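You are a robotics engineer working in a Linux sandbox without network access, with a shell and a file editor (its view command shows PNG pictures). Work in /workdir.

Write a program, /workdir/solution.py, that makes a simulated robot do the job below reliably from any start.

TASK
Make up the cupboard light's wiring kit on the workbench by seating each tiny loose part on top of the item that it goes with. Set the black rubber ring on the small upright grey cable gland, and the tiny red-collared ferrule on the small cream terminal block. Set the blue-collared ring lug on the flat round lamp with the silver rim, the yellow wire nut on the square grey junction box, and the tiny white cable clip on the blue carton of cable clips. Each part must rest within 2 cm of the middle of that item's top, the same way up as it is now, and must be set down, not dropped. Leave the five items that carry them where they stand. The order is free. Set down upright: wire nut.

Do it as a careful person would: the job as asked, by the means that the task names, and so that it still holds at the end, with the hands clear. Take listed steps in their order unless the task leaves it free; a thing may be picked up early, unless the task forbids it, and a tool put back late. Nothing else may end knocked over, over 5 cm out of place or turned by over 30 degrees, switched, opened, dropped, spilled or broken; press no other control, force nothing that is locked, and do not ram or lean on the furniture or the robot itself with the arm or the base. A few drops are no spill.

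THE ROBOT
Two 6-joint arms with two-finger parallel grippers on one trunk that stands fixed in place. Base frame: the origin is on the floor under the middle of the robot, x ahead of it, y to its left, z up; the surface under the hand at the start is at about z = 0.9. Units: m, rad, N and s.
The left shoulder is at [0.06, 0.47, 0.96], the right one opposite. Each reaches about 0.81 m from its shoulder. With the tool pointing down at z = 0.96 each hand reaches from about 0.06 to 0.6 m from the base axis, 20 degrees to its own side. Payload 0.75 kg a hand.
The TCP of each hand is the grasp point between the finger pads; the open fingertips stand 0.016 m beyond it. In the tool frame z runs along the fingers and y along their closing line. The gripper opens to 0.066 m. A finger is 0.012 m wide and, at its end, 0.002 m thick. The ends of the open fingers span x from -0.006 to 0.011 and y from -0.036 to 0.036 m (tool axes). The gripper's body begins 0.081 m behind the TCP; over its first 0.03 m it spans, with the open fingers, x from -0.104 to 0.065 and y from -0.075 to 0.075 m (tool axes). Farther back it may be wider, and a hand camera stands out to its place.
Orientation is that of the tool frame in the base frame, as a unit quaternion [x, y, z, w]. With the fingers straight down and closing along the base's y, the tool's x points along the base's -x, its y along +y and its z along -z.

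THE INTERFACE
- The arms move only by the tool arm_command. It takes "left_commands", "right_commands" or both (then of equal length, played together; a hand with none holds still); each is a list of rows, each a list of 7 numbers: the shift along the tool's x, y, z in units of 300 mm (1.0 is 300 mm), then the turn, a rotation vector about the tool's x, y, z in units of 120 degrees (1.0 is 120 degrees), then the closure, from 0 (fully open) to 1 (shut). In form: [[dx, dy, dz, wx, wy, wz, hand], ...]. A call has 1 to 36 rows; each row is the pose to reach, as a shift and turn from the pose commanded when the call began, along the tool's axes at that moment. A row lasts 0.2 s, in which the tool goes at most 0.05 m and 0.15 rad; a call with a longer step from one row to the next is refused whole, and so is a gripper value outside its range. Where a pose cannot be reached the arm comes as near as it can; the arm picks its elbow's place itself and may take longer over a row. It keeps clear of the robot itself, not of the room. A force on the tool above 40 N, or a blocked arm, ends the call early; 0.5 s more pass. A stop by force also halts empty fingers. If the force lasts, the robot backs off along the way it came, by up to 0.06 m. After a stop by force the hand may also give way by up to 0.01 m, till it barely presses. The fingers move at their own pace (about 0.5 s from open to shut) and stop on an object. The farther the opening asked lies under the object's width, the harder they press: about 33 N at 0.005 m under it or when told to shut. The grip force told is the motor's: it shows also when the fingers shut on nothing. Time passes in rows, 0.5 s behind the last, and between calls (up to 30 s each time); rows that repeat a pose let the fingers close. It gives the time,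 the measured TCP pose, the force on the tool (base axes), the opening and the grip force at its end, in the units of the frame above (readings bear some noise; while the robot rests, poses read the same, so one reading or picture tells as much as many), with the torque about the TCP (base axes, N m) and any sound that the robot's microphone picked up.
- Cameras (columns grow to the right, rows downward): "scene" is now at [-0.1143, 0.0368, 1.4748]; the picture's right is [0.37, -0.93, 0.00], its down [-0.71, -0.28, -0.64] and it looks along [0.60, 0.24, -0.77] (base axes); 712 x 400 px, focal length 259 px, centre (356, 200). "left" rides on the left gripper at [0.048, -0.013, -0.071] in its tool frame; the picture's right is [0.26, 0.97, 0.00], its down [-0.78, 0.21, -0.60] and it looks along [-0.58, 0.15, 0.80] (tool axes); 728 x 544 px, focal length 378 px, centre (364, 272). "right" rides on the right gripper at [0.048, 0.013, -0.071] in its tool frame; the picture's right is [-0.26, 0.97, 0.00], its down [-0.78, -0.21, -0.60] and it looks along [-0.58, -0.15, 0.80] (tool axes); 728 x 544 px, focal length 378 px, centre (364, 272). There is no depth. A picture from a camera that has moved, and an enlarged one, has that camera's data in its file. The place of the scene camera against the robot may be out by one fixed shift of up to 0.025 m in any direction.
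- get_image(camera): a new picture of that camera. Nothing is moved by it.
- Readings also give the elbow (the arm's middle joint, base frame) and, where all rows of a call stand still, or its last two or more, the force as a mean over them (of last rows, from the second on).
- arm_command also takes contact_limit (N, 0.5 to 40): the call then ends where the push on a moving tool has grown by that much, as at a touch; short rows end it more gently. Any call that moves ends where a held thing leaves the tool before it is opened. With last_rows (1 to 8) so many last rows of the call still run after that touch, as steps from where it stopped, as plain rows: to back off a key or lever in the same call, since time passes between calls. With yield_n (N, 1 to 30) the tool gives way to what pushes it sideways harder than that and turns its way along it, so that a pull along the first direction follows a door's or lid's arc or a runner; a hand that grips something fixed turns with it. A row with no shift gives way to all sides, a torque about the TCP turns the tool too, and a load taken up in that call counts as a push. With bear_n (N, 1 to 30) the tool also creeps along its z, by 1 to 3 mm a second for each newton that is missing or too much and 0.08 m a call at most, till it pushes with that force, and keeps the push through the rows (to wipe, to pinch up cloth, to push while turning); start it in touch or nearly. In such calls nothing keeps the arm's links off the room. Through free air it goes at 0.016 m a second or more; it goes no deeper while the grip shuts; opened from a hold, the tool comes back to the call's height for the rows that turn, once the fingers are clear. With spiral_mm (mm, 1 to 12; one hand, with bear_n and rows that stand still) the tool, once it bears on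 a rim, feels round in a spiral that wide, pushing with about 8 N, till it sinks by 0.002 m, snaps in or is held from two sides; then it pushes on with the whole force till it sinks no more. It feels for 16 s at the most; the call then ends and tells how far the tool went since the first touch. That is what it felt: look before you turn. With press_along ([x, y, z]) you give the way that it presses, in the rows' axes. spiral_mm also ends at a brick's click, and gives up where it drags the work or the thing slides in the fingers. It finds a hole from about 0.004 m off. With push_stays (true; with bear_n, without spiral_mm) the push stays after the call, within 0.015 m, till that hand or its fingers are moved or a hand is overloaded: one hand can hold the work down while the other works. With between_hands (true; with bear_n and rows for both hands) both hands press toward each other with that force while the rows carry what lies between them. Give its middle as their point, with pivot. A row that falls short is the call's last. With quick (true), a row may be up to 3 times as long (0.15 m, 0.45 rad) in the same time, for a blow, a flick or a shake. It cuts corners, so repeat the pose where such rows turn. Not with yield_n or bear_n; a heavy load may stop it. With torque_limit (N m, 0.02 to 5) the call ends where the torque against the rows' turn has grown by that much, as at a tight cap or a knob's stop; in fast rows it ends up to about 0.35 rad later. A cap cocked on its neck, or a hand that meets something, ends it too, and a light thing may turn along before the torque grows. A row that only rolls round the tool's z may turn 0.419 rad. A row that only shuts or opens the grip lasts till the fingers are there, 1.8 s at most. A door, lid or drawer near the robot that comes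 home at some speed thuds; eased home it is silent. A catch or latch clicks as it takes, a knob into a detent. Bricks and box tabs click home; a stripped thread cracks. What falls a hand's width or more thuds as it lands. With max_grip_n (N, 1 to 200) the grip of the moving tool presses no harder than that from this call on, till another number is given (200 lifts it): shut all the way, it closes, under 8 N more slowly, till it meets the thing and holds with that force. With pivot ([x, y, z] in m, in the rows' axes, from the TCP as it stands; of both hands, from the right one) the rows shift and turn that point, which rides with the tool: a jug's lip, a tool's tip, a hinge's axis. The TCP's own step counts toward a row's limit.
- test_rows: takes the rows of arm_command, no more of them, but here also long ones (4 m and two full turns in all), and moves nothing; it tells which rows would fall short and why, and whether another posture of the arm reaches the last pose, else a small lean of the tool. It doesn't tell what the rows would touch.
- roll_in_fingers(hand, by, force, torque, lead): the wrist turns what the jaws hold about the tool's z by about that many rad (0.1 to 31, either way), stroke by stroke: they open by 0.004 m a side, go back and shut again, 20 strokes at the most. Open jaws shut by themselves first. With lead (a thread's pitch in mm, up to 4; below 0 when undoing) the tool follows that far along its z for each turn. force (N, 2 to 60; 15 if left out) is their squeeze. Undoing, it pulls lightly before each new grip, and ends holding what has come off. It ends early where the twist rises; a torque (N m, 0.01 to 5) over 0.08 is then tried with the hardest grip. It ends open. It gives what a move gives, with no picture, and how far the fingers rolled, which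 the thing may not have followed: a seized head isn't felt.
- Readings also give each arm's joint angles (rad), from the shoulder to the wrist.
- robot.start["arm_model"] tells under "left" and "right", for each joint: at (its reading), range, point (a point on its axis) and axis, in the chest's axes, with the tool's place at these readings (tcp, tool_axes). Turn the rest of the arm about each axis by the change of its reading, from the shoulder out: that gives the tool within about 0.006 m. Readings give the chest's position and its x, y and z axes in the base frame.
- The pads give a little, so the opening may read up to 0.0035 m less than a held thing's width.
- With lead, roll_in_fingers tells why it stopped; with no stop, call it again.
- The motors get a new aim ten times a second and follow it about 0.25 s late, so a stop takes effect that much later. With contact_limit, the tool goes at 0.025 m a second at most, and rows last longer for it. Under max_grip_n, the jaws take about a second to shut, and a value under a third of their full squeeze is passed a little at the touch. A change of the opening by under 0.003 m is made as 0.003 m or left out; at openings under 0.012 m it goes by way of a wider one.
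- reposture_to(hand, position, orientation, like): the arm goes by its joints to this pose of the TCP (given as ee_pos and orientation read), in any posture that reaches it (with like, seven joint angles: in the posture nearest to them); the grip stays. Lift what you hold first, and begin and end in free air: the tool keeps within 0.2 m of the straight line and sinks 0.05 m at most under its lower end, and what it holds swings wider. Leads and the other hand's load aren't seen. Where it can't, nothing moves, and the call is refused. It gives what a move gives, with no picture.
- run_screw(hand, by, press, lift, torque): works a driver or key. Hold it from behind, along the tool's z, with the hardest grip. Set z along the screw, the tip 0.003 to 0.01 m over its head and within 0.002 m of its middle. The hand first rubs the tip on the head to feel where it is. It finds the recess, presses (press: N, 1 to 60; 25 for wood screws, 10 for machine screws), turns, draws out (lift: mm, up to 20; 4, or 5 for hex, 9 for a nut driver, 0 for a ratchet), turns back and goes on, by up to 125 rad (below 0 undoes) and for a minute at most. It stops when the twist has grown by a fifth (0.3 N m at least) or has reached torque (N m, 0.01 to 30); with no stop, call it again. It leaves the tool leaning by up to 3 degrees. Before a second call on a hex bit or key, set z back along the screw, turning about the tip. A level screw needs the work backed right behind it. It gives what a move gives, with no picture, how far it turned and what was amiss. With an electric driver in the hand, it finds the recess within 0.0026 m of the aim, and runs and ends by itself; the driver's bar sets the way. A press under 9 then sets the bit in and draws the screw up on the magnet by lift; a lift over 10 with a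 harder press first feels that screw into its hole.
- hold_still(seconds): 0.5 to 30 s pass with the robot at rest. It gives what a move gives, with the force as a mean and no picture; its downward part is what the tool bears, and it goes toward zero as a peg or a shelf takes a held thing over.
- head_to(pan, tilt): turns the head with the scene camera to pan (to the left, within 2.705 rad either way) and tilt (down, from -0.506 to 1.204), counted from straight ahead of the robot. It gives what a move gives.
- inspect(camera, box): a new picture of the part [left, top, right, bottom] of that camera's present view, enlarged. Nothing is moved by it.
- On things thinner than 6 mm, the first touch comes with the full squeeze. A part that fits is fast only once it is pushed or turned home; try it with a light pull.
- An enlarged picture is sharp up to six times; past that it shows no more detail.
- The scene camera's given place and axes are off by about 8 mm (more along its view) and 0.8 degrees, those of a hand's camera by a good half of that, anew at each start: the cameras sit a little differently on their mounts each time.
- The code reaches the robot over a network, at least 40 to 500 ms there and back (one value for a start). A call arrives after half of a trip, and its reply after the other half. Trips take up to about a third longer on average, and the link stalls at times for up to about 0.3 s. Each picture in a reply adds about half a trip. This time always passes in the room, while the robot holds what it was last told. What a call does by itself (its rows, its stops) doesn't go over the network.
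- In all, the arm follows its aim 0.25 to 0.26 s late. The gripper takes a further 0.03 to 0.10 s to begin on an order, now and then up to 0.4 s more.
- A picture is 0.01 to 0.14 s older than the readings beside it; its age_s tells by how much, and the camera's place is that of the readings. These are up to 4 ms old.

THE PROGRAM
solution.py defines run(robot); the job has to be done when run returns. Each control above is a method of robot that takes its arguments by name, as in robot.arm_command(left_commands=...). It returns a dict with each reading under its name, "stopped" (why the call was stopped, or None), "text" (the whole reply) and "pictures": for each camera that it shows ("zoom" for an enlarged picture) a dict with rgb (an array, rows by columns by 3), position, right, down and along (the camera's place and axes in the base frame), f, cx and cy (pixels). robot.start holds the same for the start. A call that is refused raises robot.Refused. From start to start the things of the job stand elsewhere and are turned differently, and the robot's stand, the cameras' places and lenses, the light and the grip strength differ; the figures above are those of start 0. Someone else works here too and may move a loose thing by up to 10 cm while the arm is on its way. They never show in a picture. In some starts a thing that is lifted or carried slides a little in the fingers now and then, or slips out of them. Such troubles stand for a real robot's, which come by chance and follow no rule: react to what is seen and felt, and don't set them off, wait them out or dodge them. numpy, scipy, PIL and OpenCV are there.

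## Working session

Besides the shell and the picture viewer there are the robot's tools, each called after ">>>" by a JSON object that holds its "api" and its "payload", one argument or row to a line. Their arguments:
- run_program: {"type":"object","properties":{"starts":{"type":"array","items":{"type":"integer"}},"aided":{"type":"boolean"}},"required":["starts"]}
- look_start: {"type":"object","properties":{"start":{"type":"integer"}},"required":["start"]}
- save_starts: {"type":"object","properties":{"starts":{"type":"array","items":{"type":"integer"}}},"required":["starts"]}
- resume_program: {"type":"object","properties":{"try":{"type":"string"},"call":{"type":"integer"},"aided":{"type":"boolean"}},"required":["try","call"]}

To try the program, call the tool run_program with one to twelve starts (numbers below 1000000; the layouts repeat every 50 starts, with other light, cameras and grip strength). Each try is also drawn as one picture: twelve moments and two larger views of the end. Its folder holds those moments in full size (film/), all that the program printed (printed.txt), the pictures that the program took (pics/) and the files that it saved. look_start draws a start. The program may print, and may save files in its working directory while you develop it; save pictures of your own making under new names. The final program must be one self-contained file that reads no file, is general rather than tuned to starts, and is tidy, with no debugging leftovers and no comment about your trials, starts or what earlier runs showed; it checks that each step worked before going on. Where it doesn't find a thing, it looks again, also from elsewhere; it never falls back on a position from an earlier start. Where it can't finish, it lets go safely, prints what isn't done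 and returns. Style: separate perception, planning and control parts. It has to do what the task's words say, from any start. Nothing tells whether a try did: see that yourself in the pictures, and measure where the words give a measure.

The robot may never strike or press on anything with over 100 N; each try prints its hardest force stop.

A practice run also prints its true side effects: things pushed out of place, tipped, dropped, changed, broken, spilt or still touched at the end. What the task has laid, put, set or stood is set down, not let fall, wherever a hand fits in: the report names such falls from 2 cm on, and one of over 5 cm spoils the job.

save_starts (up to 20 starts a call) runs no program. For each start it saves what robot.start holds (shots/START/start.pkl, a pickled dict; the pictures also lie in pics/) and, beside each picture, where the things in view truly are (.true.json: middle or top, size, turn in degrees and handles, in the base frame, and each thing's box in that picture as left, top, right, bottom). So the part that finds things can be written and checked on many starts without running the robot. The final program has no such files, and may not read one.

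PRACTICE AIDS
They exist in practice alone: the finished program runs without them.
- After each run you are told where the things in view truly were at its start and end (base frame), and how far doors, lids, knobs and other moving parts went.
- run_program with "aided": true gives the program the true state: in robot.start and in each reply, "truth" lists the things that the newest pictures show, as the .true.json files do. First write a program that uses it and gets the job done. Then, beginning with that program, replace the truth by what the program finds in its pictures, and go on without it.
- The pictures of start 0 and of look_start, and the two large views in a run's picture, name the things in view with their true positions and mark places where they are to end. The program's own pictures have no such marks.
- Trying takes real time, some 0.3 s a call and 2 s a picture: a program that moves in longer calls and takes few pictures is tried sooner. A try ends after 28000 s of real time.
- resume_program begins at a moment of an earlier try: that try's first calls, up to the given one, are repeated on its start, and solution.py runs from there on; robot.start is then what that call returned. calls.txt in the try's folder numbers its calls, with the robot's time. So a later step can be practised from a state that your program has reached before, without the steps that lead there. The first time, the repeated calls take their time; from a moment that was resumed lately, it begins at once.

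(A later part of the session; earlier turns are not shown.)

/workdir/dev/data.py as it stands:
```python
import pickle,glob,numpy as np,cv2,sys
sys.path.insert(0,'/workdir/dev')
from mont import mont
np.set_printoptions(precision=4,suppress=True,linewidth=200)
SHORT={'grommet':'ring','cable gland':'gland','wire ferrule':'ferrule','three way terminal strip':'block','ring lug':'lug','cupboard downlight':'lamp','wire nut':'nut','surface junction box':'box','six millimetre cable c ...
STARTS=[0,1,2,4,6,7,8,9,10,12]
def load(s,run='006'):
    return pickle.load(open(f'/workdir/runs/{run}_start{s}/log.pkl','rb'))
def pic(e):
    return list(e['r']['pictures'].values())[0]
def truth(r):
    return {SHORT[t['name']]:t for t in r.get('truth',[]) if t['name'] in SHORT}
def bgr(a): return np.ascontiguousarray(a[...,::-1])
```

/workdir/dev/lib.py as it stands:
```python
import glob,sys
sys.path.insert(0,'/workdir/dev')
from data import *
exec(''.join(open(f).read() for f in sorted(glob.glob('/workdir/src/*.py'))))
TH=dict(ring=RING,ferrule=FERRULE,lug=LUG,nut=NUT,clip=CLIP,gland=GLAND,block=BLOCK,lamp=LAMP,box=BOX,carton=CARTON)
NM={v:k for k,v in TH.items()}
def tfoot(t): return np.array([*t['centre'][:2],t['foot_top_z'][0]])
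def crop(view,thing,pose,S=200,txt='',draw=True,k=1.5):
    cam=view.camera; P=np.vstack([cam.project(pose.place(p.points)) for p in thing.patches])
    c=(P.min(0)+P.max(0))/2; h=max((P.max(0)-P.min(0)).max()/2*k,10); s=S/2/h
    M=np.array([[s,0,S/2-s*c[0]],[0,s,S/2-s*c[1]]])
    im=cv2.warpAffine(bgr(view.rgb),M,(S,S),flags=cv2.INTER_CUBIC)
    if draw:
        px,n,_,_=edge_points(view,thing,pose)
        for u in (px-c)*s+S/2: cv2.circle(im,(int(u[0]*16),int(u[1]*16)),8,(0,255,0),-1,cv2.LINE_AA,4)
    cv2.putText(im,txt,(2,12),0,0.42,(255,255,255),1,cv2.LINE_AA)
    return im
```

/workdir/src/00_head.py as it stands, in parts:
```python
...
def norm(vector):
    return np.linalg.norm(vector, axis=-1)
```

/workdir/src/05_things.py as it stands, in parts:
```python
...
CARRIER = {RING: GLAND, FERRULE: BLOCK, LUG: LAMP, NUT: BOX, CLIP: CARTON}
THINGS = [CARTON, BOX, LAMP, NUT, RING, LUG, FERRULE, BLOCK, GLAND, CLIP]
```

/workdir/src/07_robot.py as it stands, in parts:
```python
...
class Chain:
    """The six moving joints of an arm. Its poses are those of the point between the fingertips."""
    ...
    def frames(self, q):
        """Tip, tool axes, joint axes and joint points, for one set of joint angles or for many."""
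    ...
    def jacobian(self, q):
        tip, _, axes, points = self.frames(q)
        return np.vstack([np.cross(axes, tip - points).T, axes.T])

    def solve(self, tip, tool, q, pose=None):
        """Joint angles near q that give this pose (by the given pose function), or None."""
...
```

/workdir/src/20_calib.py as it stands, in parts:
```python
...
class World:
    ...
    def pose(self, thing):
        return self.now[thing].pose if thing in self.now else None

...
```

View /workdir/pics/m.png

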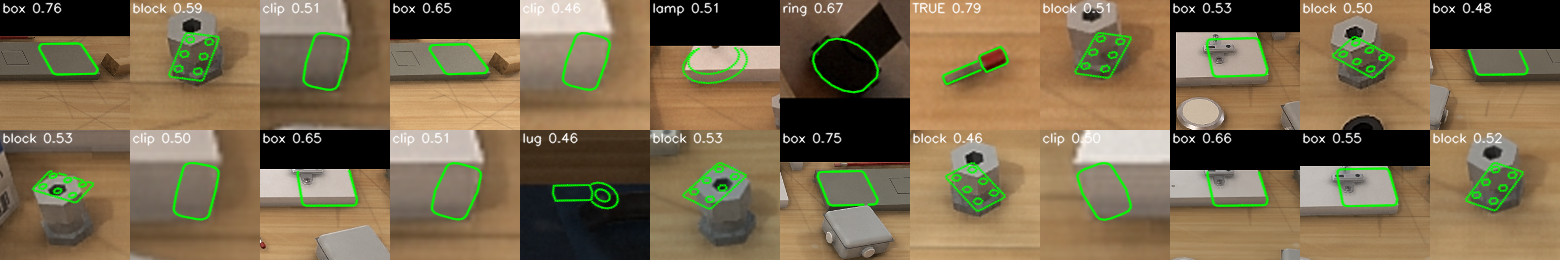

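```bash
cd /workdir && sed -i 's/LUG, FERRULE, BLOCK, GLAND, CLIP\]/LUG, FERRULE, GLAND, BLOCK, CLIP]/' src/05_things.py && cd dev && python - <<'E'
from lib import *
L=load(8)
M=[e for e in L if e['kind']=='move']
for i,e in enumerate(M):
    if e['r']['stopped']:
        for f in M[i-2:i+3]:
            h=f['hand']; print(f['tag'][:20],h,'cp',f['cp'],'p',f['r'][h+'_ee_pos'],'q',f['q'],'F',f['r'][h+'_contact_force'],f['r']['stopped'])
        print(e['r']['text'][:700])
# force vs elbow
A=[]
for s in STARTS:
    for e in load(s):
        if e['kind']=='move': A.append((e['q'][2],norm(np.array(e['r'][e['hand']+'_contact_force']))))
A=np.array(A)
for lo,hi in((0,.45),(.45,.55),(.55,.7),(.7,.9),(.9,1.2),(1.2,3)):
    k=(A[:,0]>lo)&(A[:,0]<=hi)
    if k.any(): print(lo,hi,k.sum(),np.percentile(A[k,1],[50,90,100]))
print(Chain(L[0]['r'],'left').range.T, Chain(L[0]['r'],'left').points, Chain(L[0]['r'],'left').tip)
E
```

```text
three way terminal s left cp [0.5378 0.1605 1.0253] p [0.5353, 0.161, 1.0179] q [ 0.5778  0.5771  0.8901 -0.0039  1.3958  0.2689] F [-22.7, 15.6, -9.4] None
three way terminal s left cp [0.5568 0.1498 0.9754] p [0.555, 0.1497, 0.9677] q [0.5731 0.8735 0.5006 0.0035 1.6311 0.2705] F [-27.0, 17.3, -7.4] None
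 left cp [0.4175 0.0979 1.0725] p [0.5389, 0.1387, 0.9689] q [0.5981 0.8134 0.6101 0.0206 1.5842 0.1771] F [-27.1, 18.9, -9.4] stopped in row 3 (left hand): the force on the tool passed its limit at 40 N (the readings are from after the stop); the commanded pose is now the measured one
 left cp [0.3116 0.1096 1.1021] p [0.4581, 0.086, 0.9952] q [ 0.7661  0.543   1.0168  0.0032  1.3435 -0.1114] F [21.1, -20.0, 6.9] None
 left cp [0.281  0.133  1.1263] p [0.4269, 0.0854, 1.0294] q [ 0.8052  0.4096  1.1304  0.0099  1.3092 -0.1918] F [17.9, -18.5, 6.2] None
t: 53.4
left_ee_pos: [0.5389, 0.1387, 0.9689]
left_orientation: [0.209, 0.976, -0.035, 0.059]
left_contact_force: [-27.1, 18.9, -9.4]
left_ft_torque: [-0.32, -0.2, -0.01]
left_opening: 0.0299
left_finger_force: 0.1
left_joint angles: [0.597, 0.812, 0.0, 0.616, 0.021, 1.581, 0.176]
left_elbow: [0.274, 0.3249, 1.123]
right_ee_pos: [0.3261, -0.6201, 1.1222]
right_orientation: [0.252, 0.968, -0.003, 0.005]
right_contact_force: [3.3, -3.0, 5.6]
right_ft_torque: [0.13, 0.3, 0.01]
right_opening: 0.0659
right_finger_force: 0.3
right_joint angles: [-0.511, -0.168, 0.0, 1.55, -0.003, 1.751, -0.002]
right_elbow: [0.0681, -0.4739, 1.266]
left joints allow a turn about the tool's z of: [3.142, -2.793]
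ch
0 0.45 4 [20.3579 26.3301 26.3572]
0.45 0.55 13 [32.2593 33.6991 35.7609]
0.55 0.7 41 [30.4903 35.2325 38.5064]
0.7 0.9 72 [29.2935 33.6251 37.6055]
0.9 1.2 119 [22.7519 29.461  33.0288]
1.2 3 314 [15.6325 20.7812 24.7038]
[[-3.0543 -1.8151  0.0349 -3.0543 -1.8326 -3.0543]
 [ 3.0543  1.2217  3.1067  3.0543  2.1991  3.0543]] [[0.06   0.47   0.912 ]
 [0.06   0.47   0.96  ]
 [0.1171 0.3719 1.244 ]
 [0.2169 0.2004 1.2688]
 [0.2668 0.1146 1.2811]
 [0.266  0.1156 1.1764]] [0.2618 0.1165 1.0654]
```

```bash
cd /workdir/dev && python - <<'E'
from lib import *
for s in STARTS:
    L=load(s)
    for h in SIDES:
        ch=Chain(L[0]['r'],h); A=[]
        for e in L:
            if e['kind']=='move' and e['hand']==h and 'q0' in e:
                if e['r']['stopped']: break
                F=np.array(e['r'][h+'_contact_force']); T=np.array(e['r'][h+'_ft_torque']); J=ch.jacobian(e['q'])
                A.append(np.r_[e['q'][2],norm(F),J.T@np.r_[F,T],(e['qc']-e['q'])*1e3,e['q']-e['q0'],norm((ch.pose(e['q'])[0]-ch.shoulder)[:2])])
        A=np.array(A); k=A[:,0]>0.8
        o=''
        for j in (0,1,2,3,4,5):
            c=np.linalg.lstsq(np.c_[A[k,8+j],np.ones(k.sum()),A[k,-1]-0.45],A[k,2+j],rcond=None)[0]
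            mv=abs(A[:,14+j])>0.02
            o+=' j%d kp%4.0f tau%.2f'%(j+1,-c[0]*1e3,np.percentile(abs(A[k&mv,2+j]),70) if (k&mv).any() else 0)
        print(s,h[0],'Fmax',[round(A[(A[:,0]>a)&(A[:,0]<=b),1].max(initial=0)) for a,b in((0,.6),(.6,.8),(.8,1),(1,1.2),(1.2,3))],o)
E
```

```text
0 l Fmax [0, 0, 26, 26, 23]  j1 kp  51 tau0.45 j2 kp  12 tau2.46 j3 kp 319 tau5.80 j4 kp   9 tau0.21 j5 kp-185 tau3.57 j6 kp   7 tau0.08
0 r Fmax [33, 33, 30, 22, 24]  j1 kp  60 tau0.44 j2 kp -90 tau3.13 j3 kp 471 tau7.00 j4 kp -15 tau0.20 j5 kp-439 tau5.36 j6 kp   9 tau0.07
1 l Fmax [0, 0, 29, 30, 22]  j1 kp  39 tau0.40 j2 kp -28 tau2.59 j3 kp 352 tau6.25 j4 kp  13 tau0.12 j5 kp-319 tau4.34 j6 kp   5 tau0.06
1 r Fmax [35, 32, 32, 25, 24]  j1 kp  25 tau0.38 j2 kp -58 tau2.27 j3 kp 332 tau6.63 j4 kp   8 tau0.06 j5 kp-298 tau4.20 j6 kp   8 tau0.09
2 l Fmax [36, 34, 36, 30, 25]  j1 kp  42 tau0.57 j2 kp -94 tau2.51 j3 kp 442 tau6.94 j4 kp  11 tau0.24 j5 kp-382 tau4.91 j6 kp   5 tau0.07
2 r Fmax [34, 38, 0, 24, 21]  j1 kp  57 tau0.33 j2 kp  15 tau2.40 j3 kp 396 tau5.52 j4 kp  -8 tau0.11 j5 kp-159 tau3.61 j6 kp   6 tau0.05
4 l Fmax [0, 32, 31, 25, 24]  j1 kp  61 tau0.59 j2 kp  -2 tau2.11 j3 kp 331 tau5.93 j4 kp  -6 tau0.28 j5 kp-208 tau3.70 j6 kp   5 tau0.08
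4 r Fmax [0, 28, 7, 22, 20]  j1 kp  19 tau0.46 j2 kp  37 tau1.72 j3 kp 390 tau5.07 j4 kp  11 tau0.19 j5 kp-242 tau3.52 j6 kp   5 tau0.09
6 l Fmax [34, 34, 29, 29, 23]  j1 kp  45 tau0.37 j2 kp -56 tau2.61 j3 kp 447 tau6.38 j4 kp  17 tau0.20 j5 kp-384 tau4.16 j6 kp   7 tau0.06
6 r Fmax [32, 35, 0, 22, 22]  j1 kp  49 tau0.35 j2 kp -21 tau1.47 j3 kp 467 tau6.00 j4 kp  -3 tau0.12 j5 kp-356 tau3.96 j6 kp   9 tau0.05
7 l Fmax [31, 37, 29, 25, 18]  j1 kp  44 tau0.40 j2 kp   5 tau2.12 j3 kp 382 tau5.19 j4 kp -14 tau0.22 j5 kp-235 tau3.43 j6 kp   5 tau0.04
7 r Fmax [31, 30, 30, 23, 22]  j1 kp  59 tau0.35 j2 kp -12 tau2.20 j3 kp 387 tau5.17 j4 kp -21 tau0.21 j5 kp-337 tau3.49 j6 kp   6 tau0.07
8 l Fmax [33, 39, 32, 23, 22]  j1 kp  23 tau0.31 j2 kp -59 tau2.47 j3 kp 444 tau6.30 j4 kp  19 tau0.18 j5 kp-443 tau4.29 j6 kp   9 tau0.09
8 r Fmax [30, 8, 0, 23, 20]  j1 kp  29 tau0.35 j2 kp -20 tau2.04 j3 kp 422 tau5.81 j4 kp  -3 tau0.13 j5 kp-360 tau4.01 j6 kp   5 tau0.04
9 l Fmax [0, 35, 30, 23, 22]  j1 kp  79 tau0.50 j2 kp   4 tau2.31 j3 kp 410 tau5.90 j4 kp   8 tau0.23 j5 kp-206 tau3.77 j6 kp   9 tau0.10
9 r Fmax [0, 32, 8, 22, 22]  j1 kp  66 tau0.49 j2 kp  12 tau1.82 j3 kp 387 tau5.26 j4 kp  -9 tau0.33 j5 kp-159 tau3.21 j6 kp   4 tau0.06
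10 l Fmax [32, 31, 33, 26, 23]  j1 kp  63 tau0.38 j2 kp -48 tau2.30 j3 kp 461 tau6.48 j4 kp -17 tau0.16 j5 kp-206 tau4.88 j6 kp   5 tau0.07
10 r Fmax [0, 30, 31, 22, 19]  j1 kp  34 tau0.23 j2 kp  -2 tau2.04 j3 kp 355 tau5.45 j4 kp  30 tau0.15 j5 kp-163 tau3.36 j6 kp   4 tau0.07
12 l Fmax [31, 29, 31, 24, 22]  j1 kp  48 tau0.38 j2 kp -12 tau1.82 j3 kp 391 tau5.56 j4 kp  15 tau0.10 j5 kp-174 tau4.08 j6 kp   6 tau0.08
12 r Fmax [0, 33, 33, 23, 24]  j1 kp  39 tau0.61 j2 kp -12 tau2.11 j3 kp 427 tau6.06 j4 kp   2 tau0.25 j5 kp-347 tau4.09 j6 kp   5 tau0.06
```

```bash
cd /workdir/dev && python - <<'E'
from lib import *
C={j:[] for j in range(6)}; R={j:[] for j in range(6)}; RS={j:[] for j in range(6)}
for s in STARTS:
    L=load(s)
    for h in SIDES:
        ch=Chain(L[0]['r'],h); A=[]
        for e in L:
            if e['kind']=='move' and e['hand']==h and 'q0' in e:
                if e['r']['stopped']: break
                tip,tool,axes,points=ch.frames(e['q']); load_=(np.cross((tip-0.12*tool[:,2])-points,-Z)*axes).sum(-1)
                A.append([(e['qc']-e['q'])*1e3,(e['q']-e['q0'])*1e3,load_,(e['qt']-e['q0'])*1e3])
        A=np.array(A)
        for j in range(6):
            lag,dq,ld,want=A[:,:,j].T; k=abs(dq)>15; sg=np.sign(dq)
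            Xm=np.c_[np.ones(len(ld)),ld,sg,sg*abs(ld)]
            c=np.linalg.solve(Xm[k].T@Xm[k]+np.diag([0,.003,0,.003]),Xm[k].T@lag[k]); C[j].append(c); r=lag-Xm@c; R[j]+=list(r[k])
            k2=(abs(dq)>1.5)&~k; RS[j]+=list((r*sg)[k2])
            if s==0 and h=='left': print(j,'load range',ld.min().round(2),ld.max().round(2))
for j in range(6):
    c=np.array(C[j]); print('j',j+1,'mean',c.mean(0).round(1),'sd',c.std(0).round(1),'res',np.std(R[j]).round(1),'small moves',len(RS[j]),np.mean(RS[j]).round(1),np.std(RS[j]).round(1))
c=np.array(C[1]); print((c[:,0]+c[:,1]*0.45).round(0),(c[:,2]+c[:,3]*0.45).round(0))
E
```

```text
0 load range 0.0 0.0
1 load range 0.29 0.49
2 load range 0.29 0.33
3 load range -0.01 0.01
4 load range -0.0 0.03
5 load range -0.0 0.0
j 1 mean [0.1 0.  3.8 0. ] sd [1.6 0.  1.  0. ] res 2.6 small moves 121 -2.0 2.6
j 2 mean [ -1.  -46.3   5.6  31.3] sd [ 4.9 12.5  5.3 13. ] res 3.4 small moves 138 -3.8 13.0
j 3 mean [-11.2  15.7  15.8 -19.9] sd [12.9 44.4 18.8 60. ] res 7.0 small moves 51 -3.3 7.4
j 4 mean [-0.1 -1.9  1.9  0.7] sd [2.2 7.  1.  5.1] res 2.0 small moves 249 -1.3 2.6
j 5 mean [ -0.3 -28.6   5.4  -8.9] sd [ 1.6 37.6  1.2 39. ] res 4.8 small moves 49 -2.8 5.3
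j 6 mean [-0.  -0.3  5.3 -0. ] sd [0.9 0.7 0.8 0.5] res 3.7 small moves 160 -4.0 3.4
[-21. -22. -23. -22. -22. -22. -20. -21. -19. -22. -22. -21. -22. -27. -20. -22. -22. -21. -22. -23.] [18. 22. 20. 20. 21. 20. 19. 20. 16. 20. 21. 19. 21. 18. 17. 17. 21. 21. 20. 20.]
```

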